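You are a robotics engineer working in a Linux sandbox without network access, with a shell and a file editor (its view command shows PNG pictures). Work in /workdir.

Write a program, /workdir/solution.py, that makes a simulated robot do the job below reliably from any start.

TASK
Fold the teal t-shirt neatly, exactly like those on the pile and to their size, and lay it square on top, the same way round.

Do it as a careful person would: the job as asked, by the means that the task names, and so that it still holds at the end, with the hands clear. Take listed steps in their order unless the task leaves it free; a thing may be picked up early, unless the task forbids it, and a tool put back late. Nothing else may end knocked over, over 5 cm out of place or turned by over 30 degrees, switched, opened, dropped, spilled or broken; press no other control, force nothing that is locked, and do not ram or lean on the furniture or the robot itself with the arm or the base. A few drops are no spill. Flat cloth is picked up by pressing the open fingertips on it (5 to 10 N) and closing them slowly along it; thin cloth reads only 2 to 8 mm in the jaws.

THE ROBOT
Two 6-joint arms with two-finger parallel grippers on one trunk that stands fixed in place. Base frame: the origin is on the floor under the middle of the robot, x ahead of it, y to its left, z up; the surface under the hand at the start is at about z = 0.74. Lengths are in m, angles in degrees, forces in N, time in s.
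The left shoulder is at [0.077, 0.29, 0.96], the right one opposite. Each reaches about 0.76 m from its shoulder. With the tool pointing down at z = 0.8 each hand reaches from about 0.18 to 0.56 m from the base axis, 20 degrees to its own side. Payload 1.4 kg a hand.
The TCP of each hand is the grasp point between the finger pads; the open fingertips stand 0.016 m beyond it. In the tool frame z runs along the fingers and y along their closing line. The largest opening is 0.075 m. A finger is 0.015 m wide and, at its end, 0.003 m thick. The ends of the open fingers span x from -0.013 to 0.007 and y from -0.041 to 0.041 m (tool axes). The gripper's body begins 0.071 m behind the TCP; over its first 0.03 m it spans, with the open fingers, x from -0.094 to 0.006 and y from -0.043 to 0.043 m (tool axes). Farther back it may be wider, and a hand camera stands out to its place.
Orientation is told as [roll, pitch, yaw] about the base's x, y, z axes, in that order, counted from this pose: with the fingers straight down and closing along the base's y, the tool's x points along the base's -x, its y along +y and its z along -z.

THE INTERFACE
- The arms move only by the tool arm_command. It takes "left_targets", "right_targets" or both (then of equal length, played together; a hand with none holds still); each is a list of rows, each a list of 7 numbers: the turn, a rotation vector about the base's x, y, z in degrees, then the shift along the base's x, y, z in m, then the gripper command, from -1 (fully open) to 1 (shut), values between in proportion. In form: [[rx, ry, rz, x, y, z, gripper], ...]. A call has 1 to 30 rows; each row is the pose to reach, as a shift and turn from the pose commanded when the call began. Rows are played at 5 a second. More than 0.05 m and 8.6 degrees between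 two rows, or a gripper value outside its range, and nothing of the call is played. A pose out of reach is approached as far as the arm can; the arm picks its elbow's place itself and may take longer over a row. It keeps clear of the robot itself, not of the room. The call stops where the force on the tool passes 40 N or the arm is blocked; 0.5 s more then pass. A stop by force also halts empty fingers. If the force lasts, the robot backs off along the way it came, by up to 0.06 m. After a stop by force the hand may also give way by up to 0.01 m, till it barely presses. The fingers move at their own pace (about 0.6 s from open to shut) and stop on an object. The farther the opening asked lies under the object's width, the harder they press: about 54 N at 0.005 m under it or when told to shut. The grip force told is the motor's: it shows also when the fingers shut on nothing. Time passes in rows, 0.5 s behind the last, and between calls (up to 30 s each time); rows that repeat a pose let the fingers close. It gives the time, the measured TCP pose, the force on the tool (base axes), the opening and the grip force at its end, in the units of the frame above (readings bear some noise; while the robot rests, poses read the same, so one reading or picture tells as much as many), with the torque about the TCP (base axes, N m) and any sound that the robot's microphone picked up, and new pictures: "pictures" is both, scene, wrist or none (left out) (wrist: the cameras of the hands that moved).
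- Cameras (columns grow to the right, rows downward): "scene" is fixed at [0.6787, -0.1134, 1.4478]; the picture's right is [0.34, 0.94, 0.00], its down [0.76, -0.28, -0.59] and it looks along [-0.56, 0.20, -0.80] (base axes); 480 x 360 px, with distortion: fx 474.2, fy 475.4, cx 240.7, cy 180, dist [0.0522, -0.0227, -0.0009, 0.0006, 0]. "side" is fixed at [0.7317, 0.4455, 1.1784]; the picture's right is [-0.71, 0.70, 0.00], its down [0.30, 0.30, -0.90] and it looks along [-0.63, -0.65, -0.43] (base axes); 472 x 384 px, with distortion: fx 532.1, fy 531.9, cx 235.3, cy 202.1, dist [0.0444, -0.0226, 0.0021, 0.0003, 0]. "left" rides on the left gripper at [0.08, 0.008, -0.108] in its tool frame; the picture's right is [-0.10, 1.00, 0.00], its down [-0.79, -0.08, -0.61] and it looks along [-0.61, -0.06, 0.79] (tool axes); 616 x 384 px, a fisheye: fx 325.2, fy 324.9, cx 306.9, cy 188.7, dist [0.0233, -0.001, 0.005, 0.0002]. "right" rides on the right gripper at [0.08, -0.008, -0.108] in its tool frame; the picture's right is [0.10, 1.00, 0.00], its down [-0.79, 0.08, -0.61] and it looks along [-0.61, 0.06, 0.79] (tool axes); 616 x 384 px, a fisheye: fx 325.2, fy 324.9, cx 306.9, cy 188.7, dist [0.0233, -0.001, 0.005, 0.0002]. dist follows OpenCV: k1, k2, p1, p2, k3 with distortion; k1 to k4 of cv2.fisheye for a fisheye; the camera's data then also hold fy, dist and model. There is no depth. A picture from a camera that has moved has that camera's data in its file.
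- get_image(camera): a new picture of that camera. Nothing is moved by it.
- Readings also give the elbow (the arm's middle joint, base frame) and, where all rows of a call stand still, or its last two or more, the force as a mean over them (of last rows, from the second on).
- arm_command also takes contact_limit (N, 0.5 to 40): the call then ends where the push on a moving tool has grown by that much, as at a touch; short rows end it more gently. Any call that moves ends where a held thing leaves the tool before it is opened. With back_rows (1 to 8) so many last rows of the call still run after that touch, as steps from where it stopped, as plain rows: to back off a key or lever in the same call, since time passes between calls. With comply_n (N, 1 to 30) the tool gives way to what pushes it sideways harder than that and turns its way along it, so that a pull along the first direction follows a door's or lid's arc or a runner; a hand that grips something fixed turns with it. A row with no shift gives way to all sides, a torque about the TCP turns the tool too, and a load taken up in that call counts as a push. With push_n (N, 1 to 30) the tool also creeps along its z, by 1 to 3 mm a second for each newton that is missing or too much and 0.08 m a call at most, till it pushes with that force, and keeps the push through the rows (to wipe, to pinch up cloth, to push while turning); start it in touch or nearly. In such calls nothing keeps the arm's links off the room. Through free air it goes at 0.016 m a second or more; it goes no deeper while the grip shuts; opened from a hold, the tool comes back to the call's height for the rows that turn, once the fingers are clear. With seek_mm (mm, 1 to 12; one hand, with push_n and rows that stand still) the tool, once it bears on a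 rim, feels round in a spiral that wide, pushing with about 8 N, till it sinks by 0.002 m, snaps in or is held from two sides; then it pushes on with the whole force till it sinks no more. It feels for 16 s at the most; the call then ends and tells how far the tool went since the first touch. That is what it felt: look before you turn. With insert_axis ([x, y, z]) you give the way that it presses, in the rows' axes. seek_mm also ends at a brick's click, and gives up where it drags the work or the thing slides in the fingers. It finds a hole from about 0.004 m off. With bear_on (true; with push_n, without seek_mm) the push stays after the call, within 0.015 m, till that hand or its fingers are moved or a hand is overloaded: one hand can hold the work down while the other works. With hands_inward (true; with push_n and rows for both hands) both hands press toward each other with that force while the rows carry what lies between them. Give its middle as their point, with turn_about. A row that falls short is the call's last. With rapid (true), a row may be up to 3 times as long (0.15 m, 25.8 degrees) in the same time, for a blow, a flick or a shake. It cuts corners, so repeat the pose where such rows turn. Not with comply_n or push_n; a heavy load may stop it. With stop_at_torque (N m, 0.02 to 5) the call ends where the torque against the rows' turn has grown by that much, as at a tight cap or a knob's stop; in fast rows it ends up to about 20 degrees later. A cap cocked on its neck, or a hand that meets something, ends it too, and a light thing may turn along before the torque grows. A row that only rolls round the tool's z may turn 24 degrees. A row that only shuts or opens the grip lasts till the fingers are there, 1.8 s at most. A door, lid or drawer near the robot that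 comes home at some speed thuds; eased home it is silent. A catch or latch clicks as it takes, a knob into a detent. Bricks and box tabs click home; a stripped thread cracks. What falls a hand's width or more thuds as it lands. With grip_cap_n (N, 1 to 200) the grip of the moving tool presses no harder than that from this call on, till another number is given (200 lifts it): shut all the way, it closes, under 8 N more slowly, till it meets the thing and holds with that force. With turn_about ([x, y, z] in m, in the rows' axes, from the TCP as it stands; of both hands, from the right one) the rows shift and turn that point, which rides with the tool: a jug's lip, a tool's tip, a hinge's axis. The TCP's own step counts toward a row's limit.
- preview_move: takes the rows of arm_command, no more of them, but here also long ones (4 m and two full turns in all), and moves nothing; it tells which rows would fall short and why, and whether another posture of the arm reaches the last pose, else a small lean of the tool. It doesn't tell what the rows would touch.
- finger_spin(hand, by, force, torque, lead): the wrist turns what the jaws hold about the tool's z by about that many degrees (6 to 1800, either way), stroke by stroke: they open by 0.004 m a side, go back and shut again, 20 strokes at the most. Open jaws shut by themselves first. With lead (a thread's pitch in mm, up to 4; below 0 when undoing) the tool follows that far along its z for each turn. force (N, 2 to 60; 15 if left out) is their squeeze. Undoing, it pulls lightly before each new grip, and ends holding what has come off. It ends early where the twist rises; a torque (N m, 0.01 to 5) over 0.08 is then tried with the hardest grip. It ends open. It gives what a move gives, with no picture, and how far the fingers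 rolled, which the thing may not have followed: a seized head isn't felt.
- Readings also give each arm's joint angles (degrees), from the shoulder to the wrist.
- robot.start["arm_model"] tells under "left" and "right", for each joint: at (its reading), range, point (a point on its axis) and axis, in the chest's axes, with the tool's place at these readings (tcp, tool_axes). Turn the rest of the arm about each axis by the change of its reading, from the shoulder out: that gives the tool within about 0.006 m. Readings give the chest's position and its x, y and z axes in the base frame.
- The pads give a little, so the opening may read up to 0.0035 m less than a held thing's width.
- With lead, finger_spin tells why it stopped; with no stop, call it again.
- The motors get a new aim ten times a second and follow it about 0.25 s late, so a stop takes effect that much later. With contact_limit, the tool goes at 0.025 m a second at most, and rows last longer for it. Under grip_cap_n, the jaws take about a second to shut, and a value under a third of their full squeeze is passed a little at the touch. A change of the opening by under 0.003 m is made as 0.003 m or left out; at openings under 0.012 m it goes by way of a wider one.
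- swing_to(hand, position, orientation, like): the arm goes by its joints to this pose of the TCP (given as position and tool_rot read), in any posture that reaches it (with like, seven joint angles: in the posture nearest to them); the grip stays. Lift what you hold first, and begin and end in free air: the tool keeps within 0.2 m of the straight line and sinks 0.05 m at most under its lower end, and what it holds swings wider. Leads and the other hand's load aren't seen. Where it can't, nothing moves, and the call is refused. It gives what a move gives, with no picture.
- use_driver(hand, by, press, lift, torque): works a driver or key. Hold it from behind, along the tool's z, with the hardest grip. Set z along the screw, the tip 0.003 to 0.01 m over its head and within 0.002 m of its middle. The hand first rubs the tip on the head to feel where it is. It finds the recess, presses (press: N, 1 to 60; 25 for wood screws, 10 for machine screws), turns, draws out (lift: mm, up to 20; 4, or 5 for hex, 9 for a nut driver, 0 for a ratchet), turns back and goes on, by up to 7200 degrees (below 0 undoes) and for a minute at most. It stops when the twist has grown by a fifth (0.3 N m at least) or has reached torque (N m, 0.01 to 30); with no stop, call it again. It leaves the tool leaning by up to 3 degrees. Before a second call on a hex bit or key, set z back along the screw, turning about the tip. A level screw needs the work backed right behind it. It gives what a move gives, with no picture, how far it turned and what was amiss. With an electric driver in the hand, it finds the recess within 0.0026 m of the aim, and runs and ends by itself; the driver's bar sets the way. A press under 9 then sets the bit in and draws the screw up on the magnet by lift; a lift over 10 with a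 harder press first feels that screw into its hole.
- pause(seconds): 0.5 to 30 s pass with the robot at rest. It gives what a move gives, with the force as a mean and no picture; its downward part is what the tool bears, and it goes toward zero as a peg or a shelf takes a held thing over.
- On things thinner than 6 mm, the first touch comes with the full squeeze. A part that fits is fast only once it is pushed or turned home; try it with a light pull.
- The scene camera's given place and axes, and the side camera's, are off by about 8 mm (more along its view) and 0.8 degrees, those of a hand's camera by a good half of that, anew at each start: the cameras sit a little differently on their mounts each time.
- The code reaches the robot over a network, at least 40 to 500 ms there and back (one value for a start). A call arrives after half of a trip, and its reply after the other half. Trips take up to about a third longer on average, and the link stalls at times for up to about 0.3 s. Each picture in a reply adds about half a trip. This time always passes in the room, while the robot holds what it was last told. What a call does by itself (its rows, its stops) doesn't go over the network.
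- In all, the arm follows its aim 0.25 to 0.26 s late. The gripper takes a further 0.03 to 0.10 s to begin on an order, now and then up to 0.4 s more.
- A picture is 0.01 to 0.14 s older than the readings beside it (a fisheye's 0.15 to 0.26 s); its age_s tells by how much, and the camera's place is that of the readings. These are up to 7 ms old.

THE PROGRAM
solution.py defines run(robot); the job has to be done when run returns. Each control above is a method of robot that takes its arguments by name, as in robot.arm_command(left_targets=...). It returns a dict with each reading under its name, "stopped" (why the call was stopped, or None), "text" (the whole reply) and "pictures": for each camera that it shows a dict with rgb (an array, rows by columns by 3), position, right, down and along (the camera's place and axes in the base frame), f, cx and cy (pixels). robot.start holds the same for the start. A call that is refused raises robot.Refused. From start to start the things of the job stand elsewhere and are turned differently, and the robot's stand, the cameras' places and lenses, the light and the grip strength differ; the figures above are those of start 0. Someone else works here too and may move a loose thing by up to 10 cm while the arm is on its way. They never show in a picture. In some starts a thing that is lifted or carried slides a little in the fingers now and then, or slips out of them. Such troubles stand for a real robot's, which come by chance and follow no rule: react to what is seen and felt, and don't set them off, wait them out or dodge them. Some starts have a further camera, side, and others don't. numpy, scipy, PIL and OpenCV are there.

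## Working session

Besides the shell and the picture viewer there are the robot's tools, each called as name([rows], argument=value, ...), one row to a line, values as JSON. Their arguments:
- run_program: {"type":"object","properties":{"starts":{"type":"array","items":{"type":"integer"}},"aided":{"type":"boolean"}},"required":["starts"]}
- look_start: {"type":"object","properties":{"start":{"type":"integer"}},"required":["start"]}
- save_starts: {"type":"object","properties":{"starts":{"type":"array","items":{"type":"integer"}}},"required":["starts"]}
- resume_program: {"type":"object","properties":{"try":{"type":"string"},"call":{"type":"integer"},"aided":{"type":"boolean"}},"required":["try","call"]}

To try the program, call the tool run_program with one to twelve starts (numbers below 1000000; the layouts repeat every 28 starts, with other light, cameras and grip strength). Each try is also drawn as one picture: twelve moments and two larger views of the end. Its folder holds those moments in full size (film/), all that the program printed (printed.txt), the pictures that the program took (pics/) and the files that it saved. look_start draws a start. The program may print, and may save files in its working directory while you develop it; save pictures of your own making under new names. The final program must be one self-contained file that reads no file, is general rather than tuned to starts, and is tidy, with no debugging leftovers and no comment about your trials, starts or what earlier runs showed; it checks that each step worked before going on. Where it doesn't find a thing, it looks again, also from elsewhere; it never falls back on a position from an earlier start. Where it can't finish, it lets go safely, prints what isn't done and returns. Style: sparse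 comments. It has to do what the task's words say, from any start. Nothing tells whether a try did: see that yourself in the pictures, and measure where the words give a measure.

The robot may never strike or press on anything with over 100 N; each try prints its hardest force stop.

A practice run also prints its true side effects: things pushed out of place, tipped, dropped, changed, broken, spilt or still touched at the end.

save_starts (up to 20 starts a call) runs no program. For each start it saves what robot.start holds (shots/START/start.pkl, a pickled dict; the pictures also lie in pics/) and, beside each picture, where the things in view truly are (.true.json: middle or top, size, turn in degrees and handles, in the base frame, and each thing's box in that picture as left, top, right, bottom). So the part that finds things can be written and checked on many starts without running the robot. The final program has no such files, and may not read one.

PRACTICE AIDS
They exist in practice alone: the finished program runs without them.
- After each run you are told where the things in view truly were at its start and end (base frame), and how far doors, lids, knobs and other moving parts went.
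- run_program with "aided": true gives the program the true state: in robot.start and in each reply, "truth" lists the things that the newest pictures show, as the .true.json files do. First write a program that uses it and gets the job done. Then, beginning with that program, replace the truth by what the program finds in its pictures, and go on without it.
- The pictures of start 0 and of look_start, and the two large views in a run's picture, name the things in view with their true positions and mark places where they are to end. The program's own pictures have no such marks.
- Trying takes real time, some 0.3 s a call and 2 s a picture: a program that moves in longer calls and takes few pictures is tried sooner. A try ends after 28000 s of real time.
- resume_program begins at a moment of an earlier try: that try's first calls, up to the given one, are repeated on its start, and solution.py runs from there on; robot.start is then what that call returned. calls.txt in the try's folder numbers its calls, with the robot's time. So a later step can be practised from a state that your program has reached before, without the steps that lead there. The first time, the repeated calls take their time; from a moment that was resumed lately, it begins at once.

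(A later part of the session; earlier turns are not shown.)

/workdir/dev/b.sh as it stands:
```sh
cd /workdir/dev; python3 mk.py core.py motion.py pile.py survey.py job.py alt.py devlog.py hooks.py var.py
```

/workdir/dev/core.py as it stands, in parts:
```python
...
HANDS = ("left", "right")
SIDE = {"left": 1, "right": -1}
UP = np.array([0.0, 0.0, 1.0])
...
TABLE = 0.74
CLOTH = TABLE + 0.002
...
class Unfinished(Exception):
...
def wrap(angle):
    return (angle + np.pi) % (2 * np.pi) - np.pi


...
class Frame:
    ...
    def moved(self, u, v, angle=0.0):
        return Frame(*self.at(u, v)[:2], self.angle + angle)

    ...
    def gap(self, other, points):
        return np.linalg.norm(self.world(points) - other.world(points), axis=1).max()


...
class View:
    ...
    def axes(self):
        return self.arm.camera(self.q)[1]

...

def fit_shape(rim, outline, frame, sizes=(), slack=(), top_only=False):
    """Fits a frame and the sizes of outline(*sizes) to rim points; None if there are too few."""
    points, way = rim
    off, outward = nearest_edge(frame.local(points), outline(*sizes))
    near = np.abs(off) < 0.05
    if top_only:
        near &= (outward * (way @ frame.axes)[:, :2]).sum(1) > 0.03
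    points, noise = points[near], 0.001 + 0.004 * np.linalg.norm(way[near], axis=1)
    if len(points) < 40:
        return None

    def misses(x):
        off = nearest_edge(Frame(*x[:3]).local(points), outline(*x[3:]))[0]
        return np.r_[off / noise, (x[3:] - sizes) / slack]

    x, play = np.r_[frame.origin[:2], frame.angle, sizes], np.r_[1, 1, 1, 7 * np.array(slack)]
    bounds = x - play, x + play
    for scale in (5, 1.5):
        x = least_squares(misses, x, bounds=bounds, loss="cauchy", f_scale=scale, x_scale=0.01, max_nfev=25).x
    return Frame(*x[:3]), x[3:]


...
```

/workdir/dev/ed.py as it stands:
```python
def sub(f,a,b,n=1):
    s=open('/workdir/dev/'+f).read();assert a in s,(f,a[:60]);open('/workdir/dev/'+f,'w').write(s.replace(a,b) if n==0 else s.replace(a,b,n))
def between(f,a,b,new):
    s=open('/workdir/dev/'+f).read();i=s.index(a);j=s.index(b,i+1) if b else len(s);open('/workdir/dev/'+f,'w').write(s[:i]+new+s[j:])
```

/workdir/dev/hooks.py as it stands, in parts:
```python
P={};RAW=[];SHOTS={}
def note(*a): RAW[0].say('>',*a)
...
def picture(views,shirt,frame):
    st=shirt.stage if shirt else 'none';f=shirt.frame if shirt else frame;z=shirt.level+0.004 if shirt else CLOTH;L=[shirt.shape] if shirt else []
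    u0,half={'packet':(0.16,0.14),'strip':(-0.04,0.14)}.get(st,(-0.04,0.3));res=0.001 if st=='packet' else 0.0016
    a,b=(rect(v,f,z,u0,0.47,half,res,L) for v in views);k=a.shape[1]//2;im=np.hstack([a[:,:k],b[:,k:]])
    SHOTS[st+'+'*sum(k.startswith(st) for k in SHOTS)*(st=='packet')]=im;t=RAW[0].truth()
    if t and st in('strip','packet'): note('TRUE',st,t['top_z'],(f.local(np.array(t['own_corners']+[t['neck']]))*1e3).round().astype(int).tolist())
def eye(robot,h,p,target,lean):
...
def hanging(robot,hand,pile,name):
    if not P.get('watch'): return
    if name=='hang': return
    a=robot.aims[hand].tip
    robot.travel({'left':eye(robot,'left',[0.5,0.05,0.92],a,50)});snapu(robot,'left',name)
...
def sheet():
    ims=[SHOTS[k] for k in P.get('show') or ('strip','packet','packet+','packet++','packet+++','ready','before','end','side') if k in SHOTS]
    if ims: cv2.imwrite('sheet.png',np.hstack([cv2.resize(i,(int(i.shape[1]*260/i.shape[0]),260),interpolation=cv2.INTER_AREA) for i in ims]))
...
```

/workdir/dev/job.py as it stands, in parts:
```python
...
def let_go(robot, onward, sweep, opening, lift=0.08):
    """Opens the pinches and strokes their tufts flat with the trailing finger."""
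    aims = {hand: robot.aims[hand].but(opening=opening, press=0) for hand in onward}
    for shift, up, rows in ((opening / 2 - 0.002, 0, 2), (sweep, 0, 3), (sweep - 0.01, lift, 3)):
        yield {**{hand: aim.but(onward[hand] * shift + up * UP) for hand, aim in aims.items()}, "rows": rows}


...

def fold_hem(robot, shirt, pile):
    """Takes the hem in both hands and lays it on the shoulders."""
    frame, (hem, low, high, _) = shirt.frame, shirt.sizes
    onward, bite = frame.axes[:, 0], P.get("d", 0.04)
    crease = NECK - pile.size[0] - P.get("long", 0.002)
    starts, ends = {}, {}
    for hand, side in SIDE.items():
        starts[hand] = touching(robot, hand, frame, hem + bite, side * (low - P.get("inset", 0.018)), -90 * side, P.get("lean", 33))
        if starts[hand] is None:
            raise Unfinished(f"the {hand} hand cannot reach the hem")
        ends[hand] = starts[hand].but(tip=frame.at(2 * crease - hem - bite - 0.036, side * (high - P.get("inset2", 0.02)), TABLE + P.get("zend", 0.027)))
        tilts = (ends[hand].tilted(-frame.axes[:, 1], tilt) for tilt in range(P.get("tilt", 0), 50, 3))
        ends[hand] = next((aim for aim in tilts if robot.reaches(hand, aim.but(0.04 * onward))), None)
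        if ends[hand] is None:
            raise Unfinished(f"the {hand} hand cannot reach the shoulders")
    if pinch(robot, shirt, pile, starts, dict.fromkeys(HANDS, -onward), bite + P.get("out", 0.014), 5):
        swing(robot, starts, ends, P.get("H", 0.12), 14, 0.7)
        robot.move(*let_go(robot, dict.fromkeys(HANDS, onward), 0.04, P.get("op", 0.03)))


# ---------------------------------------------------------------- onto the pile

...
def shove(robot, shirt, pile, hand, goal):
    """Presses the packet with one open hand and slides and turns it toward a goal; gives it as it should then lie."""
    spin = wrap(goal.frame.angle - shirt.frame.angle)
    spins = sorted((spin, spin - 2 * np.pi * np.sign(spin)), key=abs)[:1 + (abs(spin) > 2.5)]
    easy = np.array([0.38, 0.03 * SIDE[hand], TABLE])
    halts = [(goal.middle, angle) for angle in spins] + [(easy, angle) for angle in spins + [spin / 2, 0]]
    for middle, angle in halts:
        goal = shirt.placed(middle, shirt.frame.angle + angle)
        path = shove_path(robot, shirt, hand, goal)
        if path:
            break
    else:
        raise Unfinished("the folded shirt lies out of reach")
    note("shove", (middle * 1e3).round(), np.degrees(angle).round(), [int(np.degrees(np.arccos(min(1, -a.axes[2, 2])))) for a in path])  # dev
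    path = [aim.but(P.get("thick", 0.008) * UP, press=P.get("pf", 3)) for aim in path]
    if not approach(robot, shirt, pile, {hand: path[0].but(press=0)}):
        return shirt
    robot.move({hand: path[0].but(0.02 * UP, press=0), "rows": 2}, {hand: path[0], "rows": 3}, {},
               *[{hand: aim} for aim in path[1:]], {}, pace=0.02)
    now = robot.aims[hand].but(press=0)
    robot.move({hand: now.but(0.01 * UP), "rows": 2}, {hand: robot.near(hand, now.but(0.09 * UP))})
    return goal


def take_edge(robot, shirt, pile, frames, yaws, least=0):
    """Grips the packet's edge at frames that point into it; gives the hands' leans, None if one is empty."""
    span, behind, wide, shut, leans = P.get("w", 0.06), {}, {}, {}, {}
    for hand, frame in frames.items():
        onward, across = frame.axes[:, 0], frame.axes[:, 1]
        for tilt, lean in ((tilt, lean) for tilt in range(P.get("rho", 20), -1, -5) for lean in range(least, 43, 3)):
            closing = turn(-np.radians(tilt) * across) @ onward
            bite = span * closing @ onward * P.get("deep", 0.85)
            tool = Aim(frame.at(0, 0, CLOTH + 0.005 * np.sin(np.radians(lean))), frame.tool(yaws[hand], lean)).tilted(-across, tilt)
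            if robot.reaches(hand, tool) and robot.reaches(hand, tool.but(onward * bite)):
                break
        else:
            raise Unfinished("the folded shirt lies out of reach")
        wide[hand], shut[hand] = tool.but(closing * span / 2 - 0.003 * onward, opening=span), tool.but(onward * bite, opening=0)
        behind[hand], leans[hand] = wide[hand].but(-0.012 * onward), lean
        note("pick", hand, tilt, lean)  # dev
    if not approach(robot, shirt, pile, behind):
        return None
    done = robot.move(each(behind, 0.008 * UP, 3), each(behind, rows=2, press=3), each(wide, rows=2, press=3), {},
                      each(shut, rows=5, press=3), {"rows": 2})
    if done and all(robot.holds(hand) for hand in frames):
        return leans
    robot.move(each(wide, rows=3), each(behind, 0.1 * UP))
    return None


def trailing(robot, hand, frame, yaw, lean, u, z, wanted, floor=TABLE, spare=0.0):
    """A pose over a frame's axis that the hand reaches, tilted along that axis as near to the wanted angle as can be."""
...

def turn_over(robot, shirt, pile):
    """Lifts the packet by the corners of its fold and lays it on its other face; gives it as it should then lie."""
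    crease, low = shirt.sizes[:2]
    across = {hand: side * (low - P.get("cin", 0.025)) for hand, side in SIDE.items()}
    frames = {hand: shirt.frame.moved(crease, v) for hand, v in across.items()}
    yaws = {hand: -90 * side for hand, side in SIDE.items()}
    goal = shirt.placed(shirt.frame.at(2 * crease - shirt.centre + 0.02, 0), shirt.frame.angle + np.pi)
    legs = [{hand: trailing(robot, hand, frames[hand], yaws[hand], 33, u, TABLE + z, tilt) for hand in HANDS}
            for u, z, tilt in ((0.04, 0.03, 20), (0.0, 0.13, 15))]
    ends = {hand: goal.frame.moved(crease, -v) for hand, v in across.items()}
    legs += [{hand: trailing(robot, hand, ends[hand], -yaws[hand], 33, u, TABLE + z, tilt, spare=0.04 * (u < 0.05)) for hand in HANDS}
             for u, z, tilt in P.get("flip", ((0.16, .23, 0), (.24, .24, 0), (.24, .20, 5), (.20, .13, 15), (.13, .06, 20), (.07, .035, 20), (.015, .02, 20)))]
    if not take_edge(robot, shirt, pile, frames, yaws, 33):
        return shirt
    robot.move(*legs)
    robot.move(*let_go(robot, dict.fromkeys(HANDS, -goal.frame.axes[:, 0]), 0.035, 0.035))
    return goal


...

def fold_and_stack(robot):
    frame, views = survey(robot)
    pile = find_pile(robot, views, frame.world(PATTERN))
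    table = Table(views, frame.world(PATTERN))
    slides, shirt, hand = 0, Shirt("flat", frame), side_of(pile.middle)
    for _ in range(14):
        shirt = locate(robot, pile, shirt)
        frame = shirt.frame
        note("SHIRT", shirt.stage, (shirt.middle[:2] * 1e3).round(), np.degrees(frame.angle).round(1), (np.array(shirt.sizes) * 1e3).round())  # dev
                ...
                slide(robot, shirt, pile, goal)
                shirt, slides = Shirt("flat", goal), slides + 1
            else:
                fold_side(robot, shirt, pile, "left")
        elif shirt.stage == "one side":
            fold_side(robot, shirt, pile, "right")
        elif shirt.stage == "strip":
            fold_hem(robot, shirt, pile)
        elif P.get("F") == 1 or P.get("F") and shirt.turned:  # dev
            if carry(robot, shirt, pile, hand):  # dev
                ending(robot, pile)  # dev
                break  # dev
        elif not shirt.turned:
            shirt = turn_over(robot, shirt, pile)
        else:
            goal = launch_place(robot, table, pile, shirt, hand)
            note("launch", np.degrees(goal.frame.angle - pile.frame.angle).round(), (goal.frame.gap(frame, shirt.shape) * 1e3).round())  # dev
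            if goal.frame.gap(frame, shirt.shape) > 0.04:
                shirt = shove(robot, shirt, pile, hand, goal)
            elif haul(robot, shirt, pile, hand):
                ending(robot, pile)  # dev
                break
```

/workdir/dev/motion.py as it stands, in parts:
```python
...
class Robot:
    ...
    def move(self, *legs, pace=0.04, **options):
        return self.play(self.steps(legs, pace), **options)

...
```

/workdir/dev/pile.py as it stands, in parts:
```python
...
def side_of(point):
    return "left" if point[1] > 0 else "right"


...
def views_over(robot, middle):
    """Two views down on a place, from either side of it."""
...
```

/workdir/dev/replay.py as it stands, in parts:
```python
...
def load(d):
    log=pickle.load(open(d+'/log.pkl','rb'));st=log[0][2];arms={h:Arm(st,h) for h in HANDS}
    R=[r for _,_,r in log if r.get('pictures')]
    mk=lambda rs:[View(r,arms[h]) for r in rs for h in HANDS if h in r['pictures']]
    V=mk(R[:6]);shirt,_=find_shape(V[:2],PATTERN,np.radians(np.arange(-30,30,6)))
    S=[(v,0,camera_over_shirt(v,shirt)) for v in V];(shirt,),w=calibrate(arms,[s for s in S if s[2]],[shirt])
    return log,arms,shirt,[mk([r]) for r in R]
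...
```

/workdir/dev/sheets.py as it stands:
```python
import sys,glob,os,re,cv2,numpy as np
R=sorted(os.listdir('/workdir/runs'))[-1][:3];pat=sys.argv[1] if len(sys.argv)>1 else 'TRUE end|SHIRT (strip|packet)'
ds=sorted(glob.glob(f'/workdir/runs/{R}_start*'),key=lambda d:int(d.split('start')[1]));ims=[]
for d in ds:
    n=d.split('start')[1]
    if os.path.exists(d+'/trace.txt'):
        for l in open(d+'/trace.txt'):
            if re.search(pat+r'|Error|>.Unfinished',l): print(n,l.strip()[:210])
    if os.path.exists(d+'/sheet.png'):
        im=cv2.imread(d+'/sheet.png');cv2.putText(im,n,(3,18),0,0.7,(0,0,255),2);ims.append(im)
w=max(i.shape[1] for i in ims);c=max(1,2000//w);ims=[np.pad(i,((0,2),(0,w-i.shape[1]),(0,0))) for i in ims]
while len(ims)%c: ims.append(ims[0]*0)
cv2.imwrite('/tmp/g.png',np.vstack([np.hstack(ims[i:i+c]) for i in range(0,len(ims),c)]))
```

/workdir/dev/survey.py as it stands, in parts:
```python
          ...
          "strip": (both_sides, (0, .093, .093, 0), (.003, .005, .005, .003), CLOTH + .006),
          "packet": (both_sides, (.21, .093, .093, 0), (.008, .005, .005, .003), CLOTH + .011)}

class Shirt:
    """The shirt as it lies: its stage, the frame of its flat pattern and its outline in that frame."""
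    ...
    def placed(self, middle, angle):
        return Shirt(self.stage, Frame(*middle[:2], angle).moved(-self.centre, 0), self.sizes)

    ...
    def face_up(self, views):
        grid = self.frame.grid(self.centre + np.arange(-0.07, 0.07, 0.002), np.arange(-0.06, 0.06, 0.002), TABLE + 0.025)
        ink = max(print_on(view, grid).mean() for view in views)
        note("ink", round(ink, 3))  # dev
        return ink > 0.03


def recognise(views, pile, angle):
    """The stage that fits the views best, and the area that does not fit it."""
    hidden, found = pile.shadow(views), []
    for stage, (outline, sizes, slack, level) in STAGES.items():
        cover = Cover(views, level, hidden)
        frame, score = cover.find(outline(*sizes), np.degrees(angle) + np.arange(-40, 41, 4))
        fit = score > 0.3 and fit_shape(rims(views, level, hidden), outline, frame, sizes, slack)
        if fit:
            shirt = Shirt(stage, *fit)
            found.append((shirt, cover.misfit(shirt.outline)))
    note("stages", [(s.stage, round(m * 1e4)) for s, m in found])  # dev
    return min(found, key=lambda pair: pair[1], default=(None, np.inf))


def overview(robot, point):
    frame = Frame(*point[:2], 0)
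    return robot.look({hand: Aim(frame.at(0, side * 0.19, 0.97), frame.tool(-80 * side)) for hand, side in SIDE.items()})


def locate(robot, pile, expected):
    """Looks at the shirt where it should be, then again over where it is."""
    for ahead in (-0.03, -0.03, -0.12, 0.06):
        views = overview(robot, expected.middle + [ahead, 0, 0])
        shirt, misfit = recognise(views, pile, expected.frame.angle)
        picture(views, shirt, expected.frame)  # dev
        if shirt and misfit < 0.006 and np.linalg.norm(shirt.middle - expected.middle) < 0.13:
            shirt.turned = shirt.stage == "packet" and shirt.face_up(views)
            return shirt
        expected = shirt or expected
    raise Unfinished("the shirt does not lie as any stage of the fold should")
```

View /tmp/g.png

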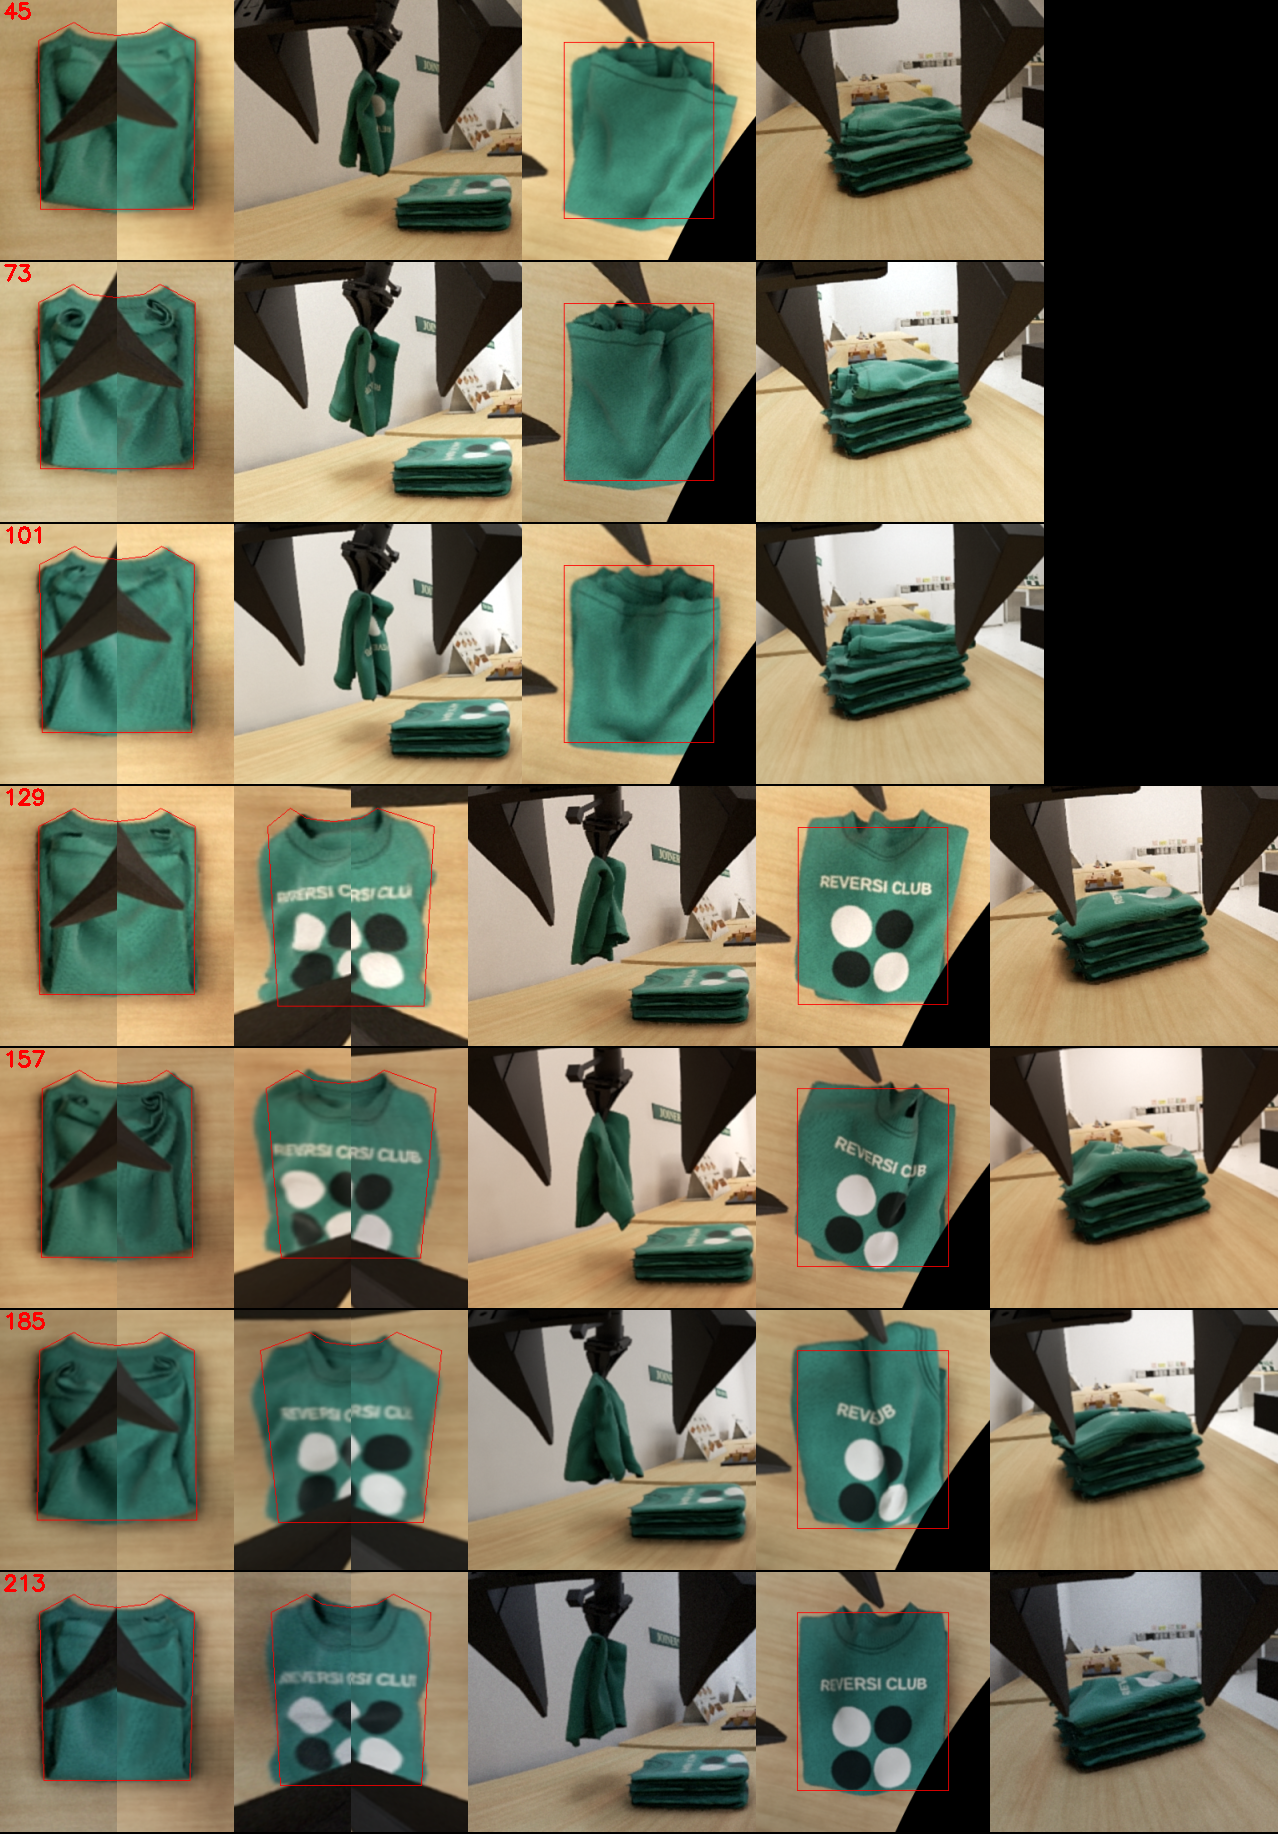

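```bash
cd /workdir/dev && cp alt.py old/alt_026.py && sed -i 's|^R=sorted(os.listdir(./workdir/runs.))\[-1\]\[:3\]|R=sys.argv[2] if len(sys.argv)>2 else sorted(os.listdir("/workdir/runs"))[-1][:3]|' sheets.py && head -2 sheets.py | cut -c1-150 && python3 sheets.py '^> TRUE end' 022 && cp /tmp/g.png /tmp/g22.png && python3 sheets.py '^> TRUE end' 023 && python3 -c "
import cv2,numpy as np
a,b=cv2.imread('/tmp/g22.png'),cv2.imread('/tmp/g.png');w=max(a.shape[1],b.shape[1]);print(a.shape,b.shape)
im=np.vstack([np.pad(i,((0,4),(0,w-i.shape[1]),(0,0))) for i in (a,b)]);cv2.imwrite('/tmp/g.png',cv2.resize(im,None,fx=.75,fy=.75,interpolation=cv2.INTER_AREA))"; sed -n '/^def launch_place/,$p' old/job_022.py | sed -n '/^def haul\|^def page\|^def turn_onto\|^def stack/,/^def fold_and/p' | head -60
```

```text
import sys,glob,os,re,cv2,numpy as np
R=sys.argv[2] if len(sys.argv)>2 else sorted(os.listdir("/workdir/runs"))[-1][:3];pat=sys.argv[1] if len(sys.argv)>1 else 'TRUE end|SHIRT (strip|packe
45 ValueError: cannot convert float NaN to integer
73 > TRUE end top 0.838 c [9, 14] neck [-101, 16] cor [[-90, -81], [98, -74], [109, 103], [-92, 103]] own [[-85, 88], [-86, -39], [-21, 10], [-7, -20]] 0.27 pile [-5. 15.] 0.088
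101 > TRUE end top 0.854 c [5, 2] neck [114, 1] cor [[-93, -73], [72, -111], [125, 98], [-79, 97]] own [[130, 90], [87, -87], [25, 47], [18, -49]] 0.28 pile [-7.  6.] 0.032
129 > TRUE end top 0.851 c [-6, 28] neck [109, 37] cor [[-106, -46], [96, -52], [114, 106], [-95, 117]] own [[96, 101], [75, -48], [26, 41], [3, -38]] 0.27 pile [-5. 22.] 0.034
157 ValueError: cannot convert float NaN to integer
185 <run_path>.Unfinished: the left hand cannot reach [0.55 0.04 0.76]
1 > TRUE end top 0.852 c [-8, 15] neck [109, -9] cor [[82, -107], [104, 101], [-79, 112], [-80, -62]] own [[59, 105], [52, -78], [45, 30], [40, -18]] 0.3 moved [  3. -16.]
10 > TRUE end top 0.836 c [-8, 33] neck [104, 21] cor [[-111, -45], [76, -77], [98, 119], [-88, 129]] own [[80, 110], [64, -44], [30, 33], [32, -18]] 0.29 moved [ -3. -25.]
25 > TRUE end top 0.839 c [-1, 5] neck [113, -32] cor [[78, -114], [122, 75], [-78, 114], [-113, -64]] own [[88, 78], [49, -74], [49, 14], [41, -37]] 0.32 moved [ 1. -5.]
(1572, 1889, 3) (1572, 2123, 3)
```

View /tmp/g.png

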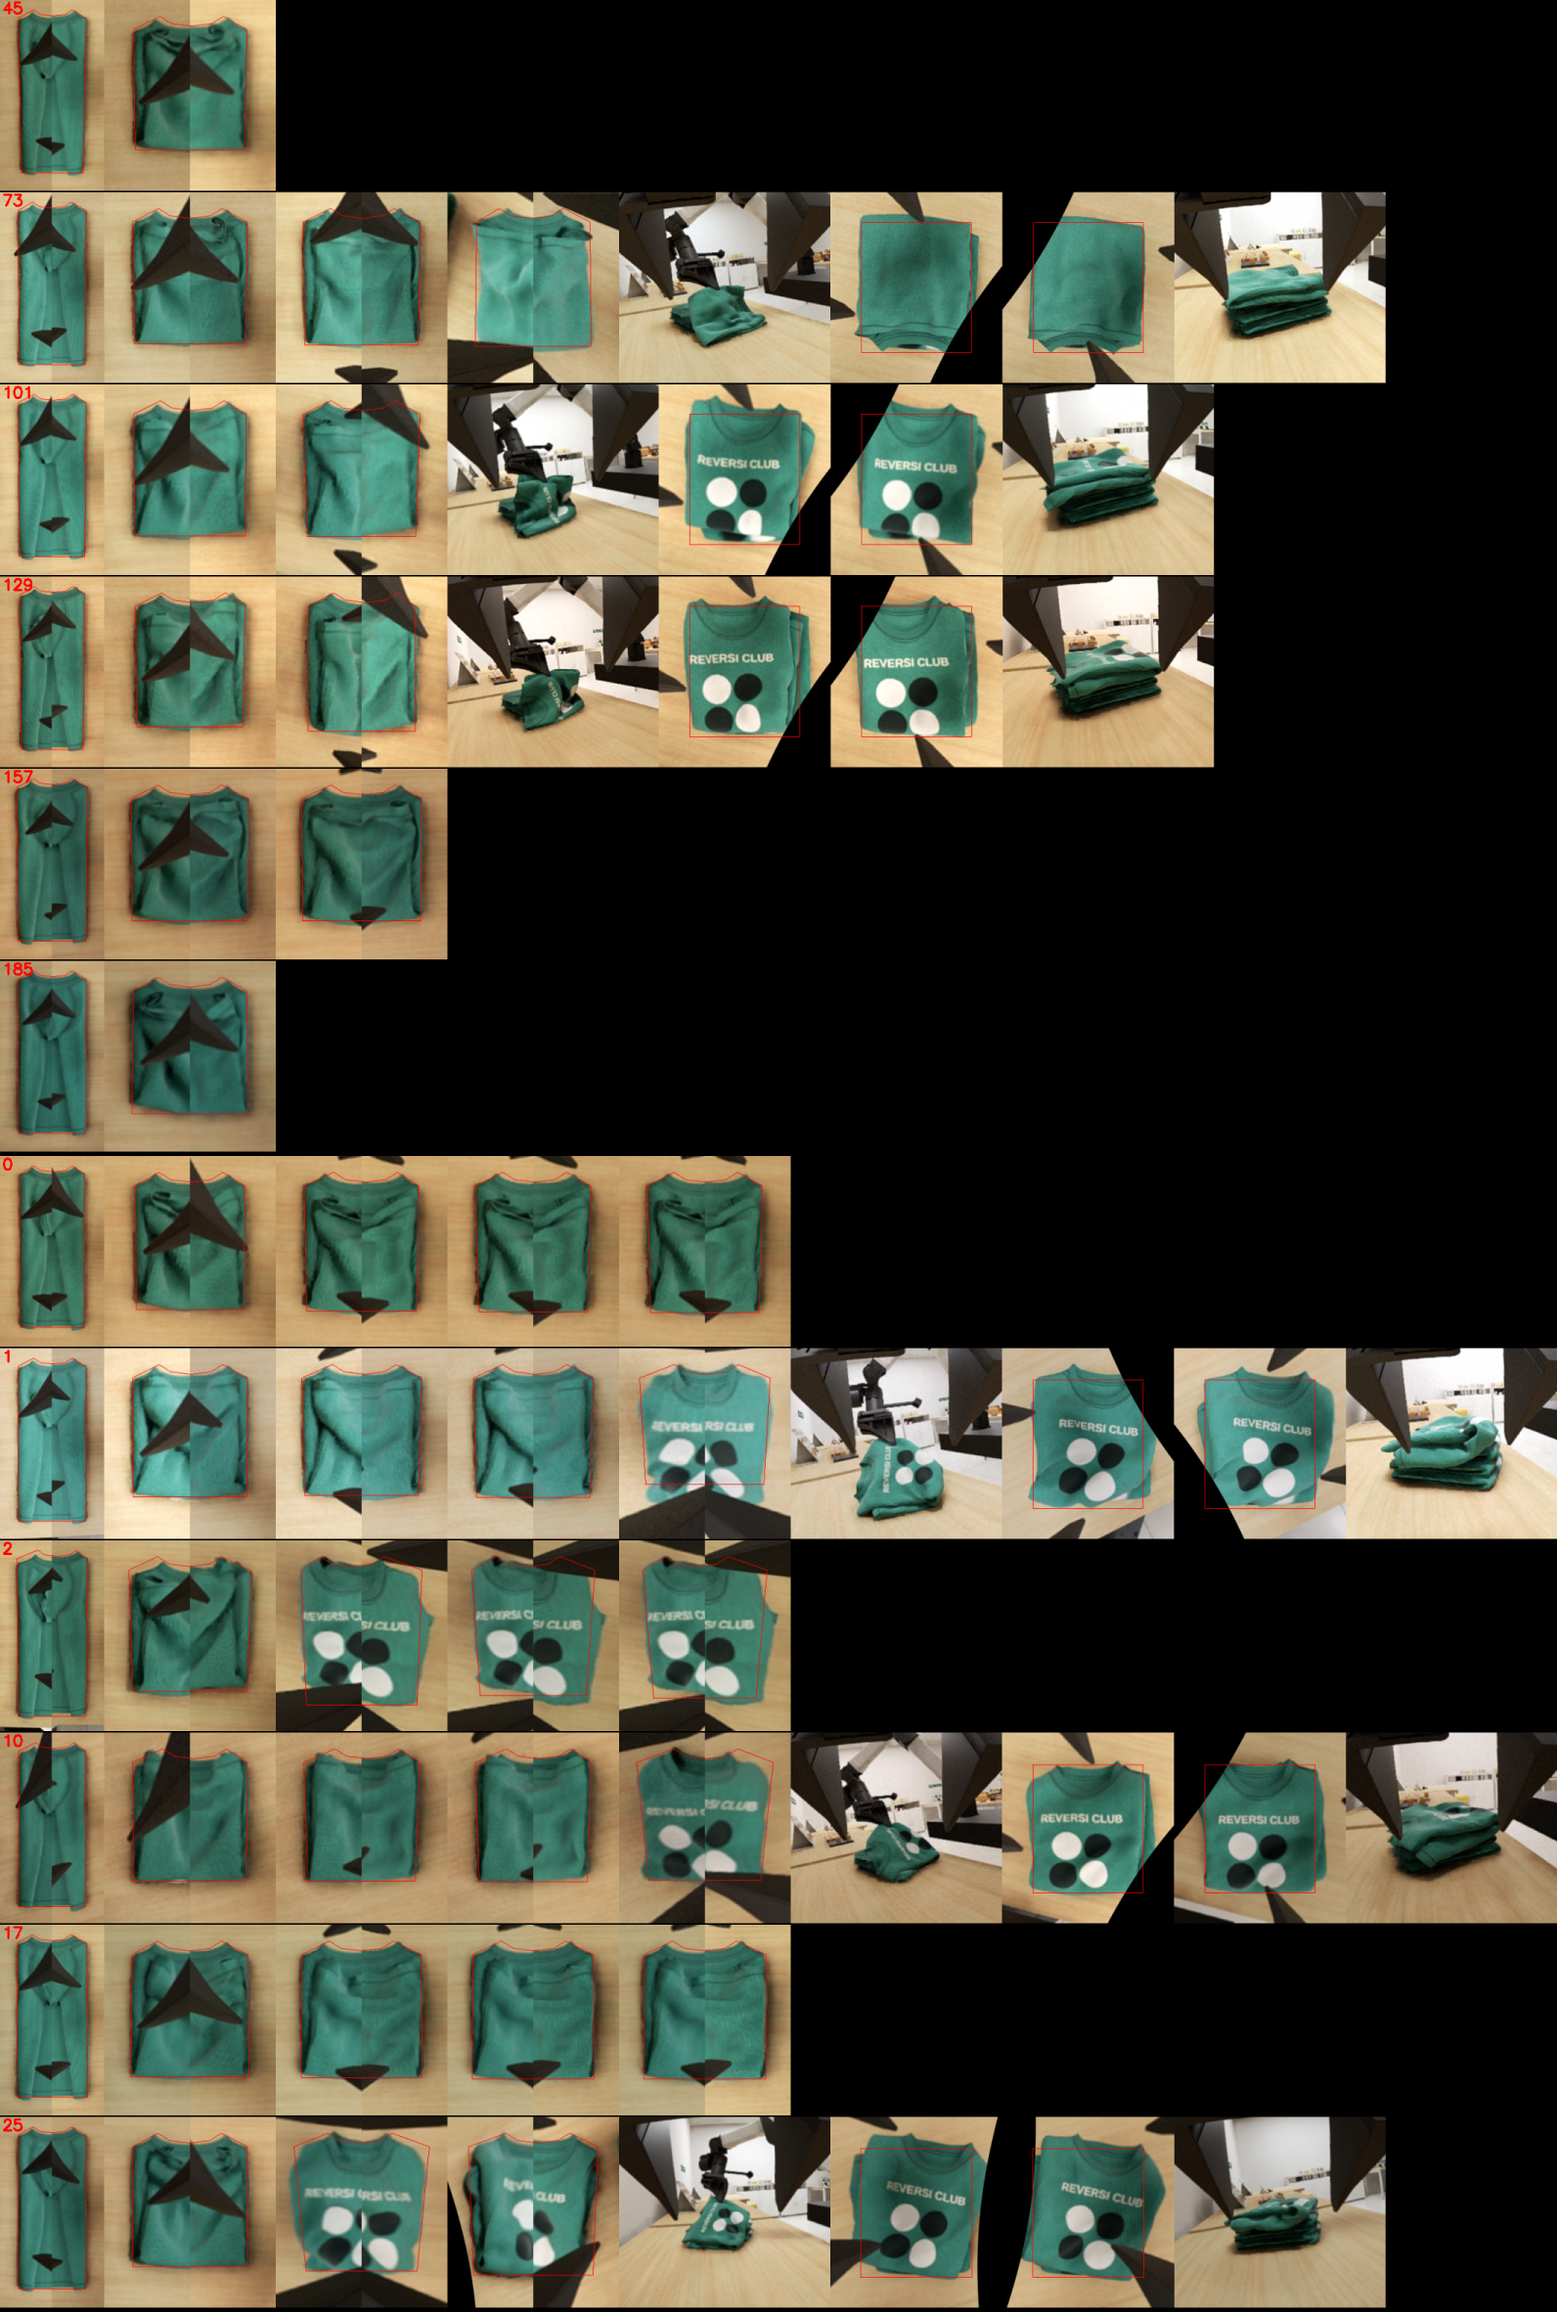

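```bash
cd /workdir/dev && cat > sizes.py <<'EOF'
import sys,glob,pickle,numpy as np,cv2
for d in sorted(glob.glob(f'/workdir/runs/{sys.argv[1]}_start*'),key=lambda d:int(d.split('start')[1])):
    L=pickle.load(open(d+'/log.pkl','rb'));out=[];last=None
    for n,(_,kw,r) in enumerate(L):
        for t in r.get('truth') or []:
            if t['name']=='teal t-shirt' and t['lies_open']<0.4 and t['top_z']<0.87:
                c=np.array(t['corners'])[:,:2];s=sorted(cv2.minAreaRect(np.float32(c*1e3))[1])
                k='%d:%.2f z%d %dx%d'%(n,t['lies_open'],(t['top_z']-0.74)*1e3,*s)
                if last is None or np.abs(c-last).max()>0.004: out.append(k)
                last=c
    print(d.split('start')[1],' | '.join(out))
print(t.keys() if 0 else [ (k,v) for k,v in [t for t in L[0][2]['truth'] if t['name']=='teal t-shirt'][0].items()])
EOF
for r in 022 023 026; do python3 sizes.py $r | head -n -1; echo; done; python3 sizes.py 026 | tail -1
```

```text
45 43:0.26 z61 176x205 | 44:0.26 z48 178x201
73 43:0.27 z56 180x206 | 49:0.27 z44 180x205 | 50:0.27 z43 181x206 | 55:0.28 z43 178x206 | 56:0.27 z42 180x204 | 62:0.26 z43 178x199 | 66:0.26 z115 180x201
101 43:0.26 z57 176x203 | 49:0.26 z39 175x201 | 50:0.27 z41 174x202 | 55:0.25 z47 174x198 | 60:0.28 z113 198x214
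129 43:0.26 z55 171x202 | 49:0.26 z44 171x203 | 50:0.26 z43 171x203 | 55:0.24 z44 166x197 | 59:0.25 z126 178x207 | 60:0.27 z110 163x212
157 47:0.28 z63 185x195
185 43:0.28 z55 185x203 | 49:0.25 z50 176x181 | 50:0.26 z55 186x188

0 43:0.26 z58 170x209 | 49:0.26 z47 170x210 | 50:0.27 z47 170x212 | 74:0.27 z47 170x212 | 79:0.25 z48 171x192 | 80:0.27 z48 171x207 | 85:0.24 z48 170x189 | 86:0.23 z63 169x182 | 87:0.25 z55 168x209 | 92:0.26 z55 178x206 | 93:0.27 z55 170x214 | 94:0.28 z52 171x215 | 99:0.26 z60 178x206 | 100:0.28 z58 178x208 | 105:0.27 z61 177x208 | 106:0.27 z58 177x209
1 42:0.26 z61 178x194 | 48:0.26 z49 179x194 | 60:0.24 z50 168x181 | 61:0.25 z54 175x188 | 62:0.28 z54 188x197 | 67:0.28 z51 191x194 | 68:0.28 z43 187x196 | 69:0.29 z41 192x196 | 74:0.29 z42 195x195 | 80:0.28 z42 191x192 | 84:0.29 z112 182x208
2 42:0.27 z48 183x201 | 48:0.25 z42 182x183 | 49:0.25 z48 172x190 | 50:0.27 z41 189x198
10 37:0.26 z56 178x196 | 38:0.26 z40 178x205 | 43:0.26 z38 178x207 | 49:0.26 z38 175x206 | 50:0.26 z37 176x200 | 55:0.24 z37 172x174 | 56:0.23 z46 163x177 | 57:0.27 z42 177x194 | 62:0.27 z40 175x191 | 63:0.27 z39 175x197 | 69:0.26 z42 183x192 | 73:0.28 z104 183x196
17 43:0.28 z59 189x202 | 55:0.29 z43 186x209 | 67:0.28 z42 182x196 | 68:0.29 z42 185x204 | 73:0.26 z43 176x183 | 74:0.25 z62 178x187 | 75:0.29 z45 186x209 | 80:0.30 z46 187x214 | 81:0.30 z45 185x218 | 82:0.30 z40 187x219 | 105:0.30 z42 187x210
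25 43:0.27 z56 186x200 | 49:0.26 z42 172x182 | 50:0.26 z59 182x197 | 51:0.28 z43 196x199 | 56:0.29 z38 196x198 | 57:0.29 z40 196x202 | 63:0.29 z38 187x203 | 67:0.30 z107 194x203 | 68:0.32 z98 194x203

45 43:0.27 z55 180x205 | 49:0.26 z45 182x207 | 53:0.23 z103 176x191 | 54:0.25 z101 178x197
73 43:0.27 z57 181x200 | 49:0.25 z47 182x196 | 53:0.22 z112 159x193 | 54:0.24 z110 175x204
101 43:0.27 z57 178x203 | 49:0.25 z41 180x201 | 53:0.23 z108 148x200 | 54:0.25 z106 169x196
129 43:0.28 z55 181x208 | 49:0.24 z42 174x183 | 50:0.24 z55 176x181 | 51:0.28 z44 181x206 | 56:0.26 z44 182x199 | 61:0.27 z106 190x210
157 43:0.27 z59 175x206 | 49:0.24 z53 172x174 | 50:0.23 z61 167x187 | 51:0.27 z44 187x196 | 56:0.25 z47 184x190 | 61:0.24 z124 166x203 | 62:0.25 z121 170x206
185 43:0.28 z58 185x199 | 49:0.25 z55 169x183 | 50:0.24 z60 166x193 | 51:0.28 z45 171x220 | 56:0.26 z42 156x222 | 61:0.24 z113 162x196 | 62:0.25 z110 167x195
213 43:0.27 z54 177x205 | 49:0.22 z46 171x179 | 50:0.22 z56 174x177 | 51:0.25 z43 177x202 | 56:0.23 z50 178x202 | 61:0.24 z110 165x210 | 62:0.26 z108 170x210

[('name', 'teal t-shirt'), ('centre', [0.448, 0.002, 0.742]), ('corners', [[0.54, -0.259, 0.743], [0.585, 0.243, 0.743], [0.232, 0.189, 0.742], [0.203, -0.143, 0.742]]), ('top_z', 0.748), ('own_corners', [[0.203, -0.143, 0.742], [0.232, 0.189, 0.742], [0.585, 0.243, 0.743], [0.54, -0.259, 0.743]]), ('lies_open', 1.0), ('neck', [0.65, -0.016, 0.742])]
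```

```bash
cd /workdir/dev && cp job.py old/job_026.py && cp survey.py old/survey_026.py && python3 - <<'EOF'
from ed import *
sub('core.py','def fit_shape(rim, outline, frame, sizes=(), slack=(), top_only=False):','def fit_shape(rim, outline, frame, sizes=(), slack=(), thickness=0.0, top_only=False):')
sub('core.py','''    if top_only:
        near &= (outward * (way @ frame.axes)[:, :2]).sum(1) > 0.03
    points, noise = points[near], 0.001 + 0.004 * np.linalg.norm(way[near], axis=1)
''','''    across = (outward * (way @ frame.axes)[:, :2]).sum(1)
    if top_only:
        near &= across > 0.03
    points, noise = points[near], (0.001 + 0.004 * np.linalg.norm(way, axis=1) + thickness * np.abs(across / way[:, 2]))[near]
''')
sub('survey.py','"packet": (both_sides, (.21, .093, .093, 0), (.008, .005, .005, .003), CLOTH + .011)}','"packet": (both_sides, (.22, .09, .09, 0), (.005, .004, .003, .002), CLOTH + .014)}')
sub('survey.py','outline, frame, sizes, slack)\n','outline, frame, sizes, slack, level - CLOTH)\n')
between('survey.py','def locate','    raise Unfinished("the shirt does not lie','''def locate(robot, pile, expected):
    """Looks at the shirt where it should be, then again over where it is."""
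    for ahead in (-0.03, -0.03, -0.12, 0.06, -0.03):
        close = expected.stage == "packet" and ahead == -0.03
        views = views_over(robot, expected.middle + 0.03 * UP) if close else overview(robot, expected.middle + [ahead, 0, 0])
        shirt, misfit = recognise(views, pile, expected.frame.angle)
        if shirt and misfit < 0.006 and np.linalg.norm(shirt.middle - expected.middle) < 0.13 and (close or shirt.stage != "packet"):
            picture(views, shirt, expected.frame)  # dev
            shirt.turned = shirt.stage == "packet" and shirt.face_up(views)
            return shirt
        expected = shirt or expected
''')
sub('job.py','''        robot.move(*let_go(robot, dict.fromkeys(HANDS, onward), 0.04, P.get("op", 0.03)))
''','''        robot.move(*let_go(robot, dict.fromkeys(HANDS, onward), 0.04, P.get("op", 0.03)))
        return Shirt("packet", frame, (crease, low, high, 0))
    return shirt
''')
sub('job.py','            fold_hem(robot, shirt, pile)','            shirt = fold_hem(robot, shirt, pile)')
between('job.py','def turn_over','def fold_and_stack','''def turn_over(robot, shirt, pile, goal):
    """Lifts the packet by its far, folded edge with both hands and lays it on its other face."""
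    crease, inset = shirt.sizes[0], shirt.sizes[1] - P.get("cin", 0.03)
    frames = {hand: shirt.frame.moved(crease, -side * inset) for hand, side in SIDE.items()}
    ends = {hand: goal.frame.moved(crease, side * inset) for hand, side in SIDE.items()}
    legs = [{hand: trailing(robot, hand, frames[hand], 90 * side, 33, u, TABLE + z, tilt) for hand, side in SIDE.items()}
            for u, z, tilt in ((0.04, 0.03, 10), (0.01, 0.13, 5))]
    legs += [{hand: trailing(robot, hand, ends[hand], -90 * side, 33, u, TABLE + z, tilt, spare=0.04 * (u < 0.05)) for hand, side in SIDE.items()}
             for u, z, tilt in P.get("flip", ((.24, .235, 5), (.23, .19, 10), (.19, .12, 20), (.13, .06, 20), (.07, .035, 20), (.025, .02, 15)))]
    if not take_edge(robot, shirt, pile, frames, {hand: 90 * side for hand, side in SIDE.items()}, 33, P.get("rho", 10)):
        return shirt
    robot.move(*legs)
    robot.move(*let_go(robot, dict.fromkeys(HANDS, -goal.frame.axes[:, 0]), 0.035, 0.035))
    return goal


def haul(robot, shirt, pile, hand):
    """Drags the packet by its edge up onto the pile; False if the hand found nothing to hold."""
    side, half = SIDE[hand], (shirt.sizes[1] + shirt.sizes[2]) / 2
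    first = shirt.frame.moved(shirt.centre + P.get("gu", 0), side * half, -side * np.pi / 2)
    edge = pile.frame.moved(pile.size[0] / 2 + P.get("gu", 0), -side * half, -side * np.pi / 2)
    leans = take_edge(robot, shirt, pile, {hand: first}, {hand: 90 * side}, 0, P.get("rho2", 15))
    if not leans:
        return False
    path = [trailing(robot, hand, first, 90 * side, leans[hand], 0.035, TABLE + 0.035, 20)]
    for s, z, tilt in P.get("up", [(-.04, .02, 25), (0, .07, 30), (.06, .085, 35), (.105, .095, 35), (.135, .055, 35)]) + [(2 * half - P.get("gin", 0.015), .025, 35)]:
        path.append(trailing(robot, hand, edge, 90 * side, leans[hand], -s, pile.top + z, tilt, pile.top * (s > 0), 0.035 * (z == 0.025)))
    note("haul", [np.degrees(np.arcsin(a.axes[:, 2] @ edge.axes[:, :2])).round().astype(int).tolist() for a in path])  # dev
    if P.get("watch"):  # dev
        robot.move(*[{hand: aim} for aim in path[:-2]], pace=P.get("pace", 0.03))  # dev
        hanging(robot, hand, pile, "ready")  # dev
        path = path[-2:]  # dev
    robot.move(*[{hand: aim} for aim in path], pace=P.get("pace", 0.03))
    robot.move(*let_go(robot, {hand: -edge.axes[:, 0]}, 0.03, 0.035, 0.06))
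    return True


''')
sub('job.py','def take_edge(robot, shirt, pile, frames, yaws, least=0):','def take_edge(robot, shirt, pile, frames, yaws, least, slant):')
sub('job.py','range(P.get("rho", 20), -1, -5)','range(slant, -1, -5)')
between('job.py','        elif P.get("F") == 1','        else:\n            goal = launch_place','''        elif not shirt.turned:
            goal = shirt.placed([0.37, 0], np.pi)
            if abs(wrap(frame.angle - np.pi)) > 0.35 or np.linalg.norm(goal.middle - shirt.middle) > 0.05:
                shirt = shove(robot, shirt, pile, side_of(shirt.middle), goal)
            else:
                shirt = turn_over(robot, shirt, pile, shirt.placed([0.40, 0], np.clip(pile.frame.angle, -0.2, 0.2)))
''')
sub('job.py','easy = np.array([0.38, 0.03 * SIDE[hand], TABLE])','easy = np.array([0.37, 0.01 * SIDE[hand], TABLE])')
sub('job.py','goal.frame.gap(frame, shirt.shape) > 0.04','goal.frame.gap(frame, shirt.shape) > 0.03')
s=open('hooks.py').read()
s=s.replace("im=np.hstack([a[:,:k],b[:,k:]])","im=np.hstack([a[:,:k],b[:,k:]]) if st!='packet' else a")
s=s.replace("z=shirt.level+0.004 if shirt else CLOTH","z=shirt.level+0.004*(1+2*(st=='packet')) if shirt else CLOTH")
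s=s.replace("    SHOTS[st+'+'*sum(k.startswith(st) for k in SHOTS)*(st=='packet')]=im;","    if st=='packet': st=('up' if shirt.face_up(views) else 'packet')\n    SHOTS[st+('+' if st in SHOTS else '')]=im;")
s=s.replace("st in('strip','packet')","st in('strip','packet','up')")
s=s.replace("('strip','packet','packet+','packet++','packet+++','ready','before','end','side')","('strip','packet','packet+','up','up+','ready','end','side')")
open('hooks.py','w').write(s)
EOF
echo > alt.py
cat > var.py <<'EOF'
HI=[(-.04,.02,25),(0,.08,30),(.04,.11,30),(.07,.125,30),(.11,.085,35)]
VARIANTS={None: {'watch':1,'nv':1}, 45: {}, 73: {'up':HI}, 101: {'du':0.015}, 129: {'du':0.015,'up':HI}, 157:{'du':0.025}, 185:{'du':0.025,'up':HI}}
EOF
cat b.sh mk.py; ./b.sh
```

```text
cd /workdir/dev; python3 mk.py core.py motion.py pile.py survey.py job.py alt.py devlog.py hooks.py var.py
import sys,pickle,glob,os
keys={}
for f in glob.glob('/workdir/shots/*/start.pkl'):
    p=pickle.load(open(f,'rb'));keys[tuple(map(float,list(p['left_joint angles'][:4])+list(p['right_joint angles'][:4])))]=int(f.split('/')[-2])
src=''.join(open('/workdir/dev/'+n).read() for n in sys.argv[1:])
src+='\nKEYS=%r\ndef number(raw):\n    p=raw.start;k=np.array(list(p["left_joint angles"][:4])+list(p["right_joint angles"][:4]));return KEYS[min(KEYS,key=lambda c:np.abs(k-c).sum())]\n'%keys
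open('/workdir/solution.py','w').write(src);compile(src,'s','exec');print(len(keys),'keys')
40 keys
```

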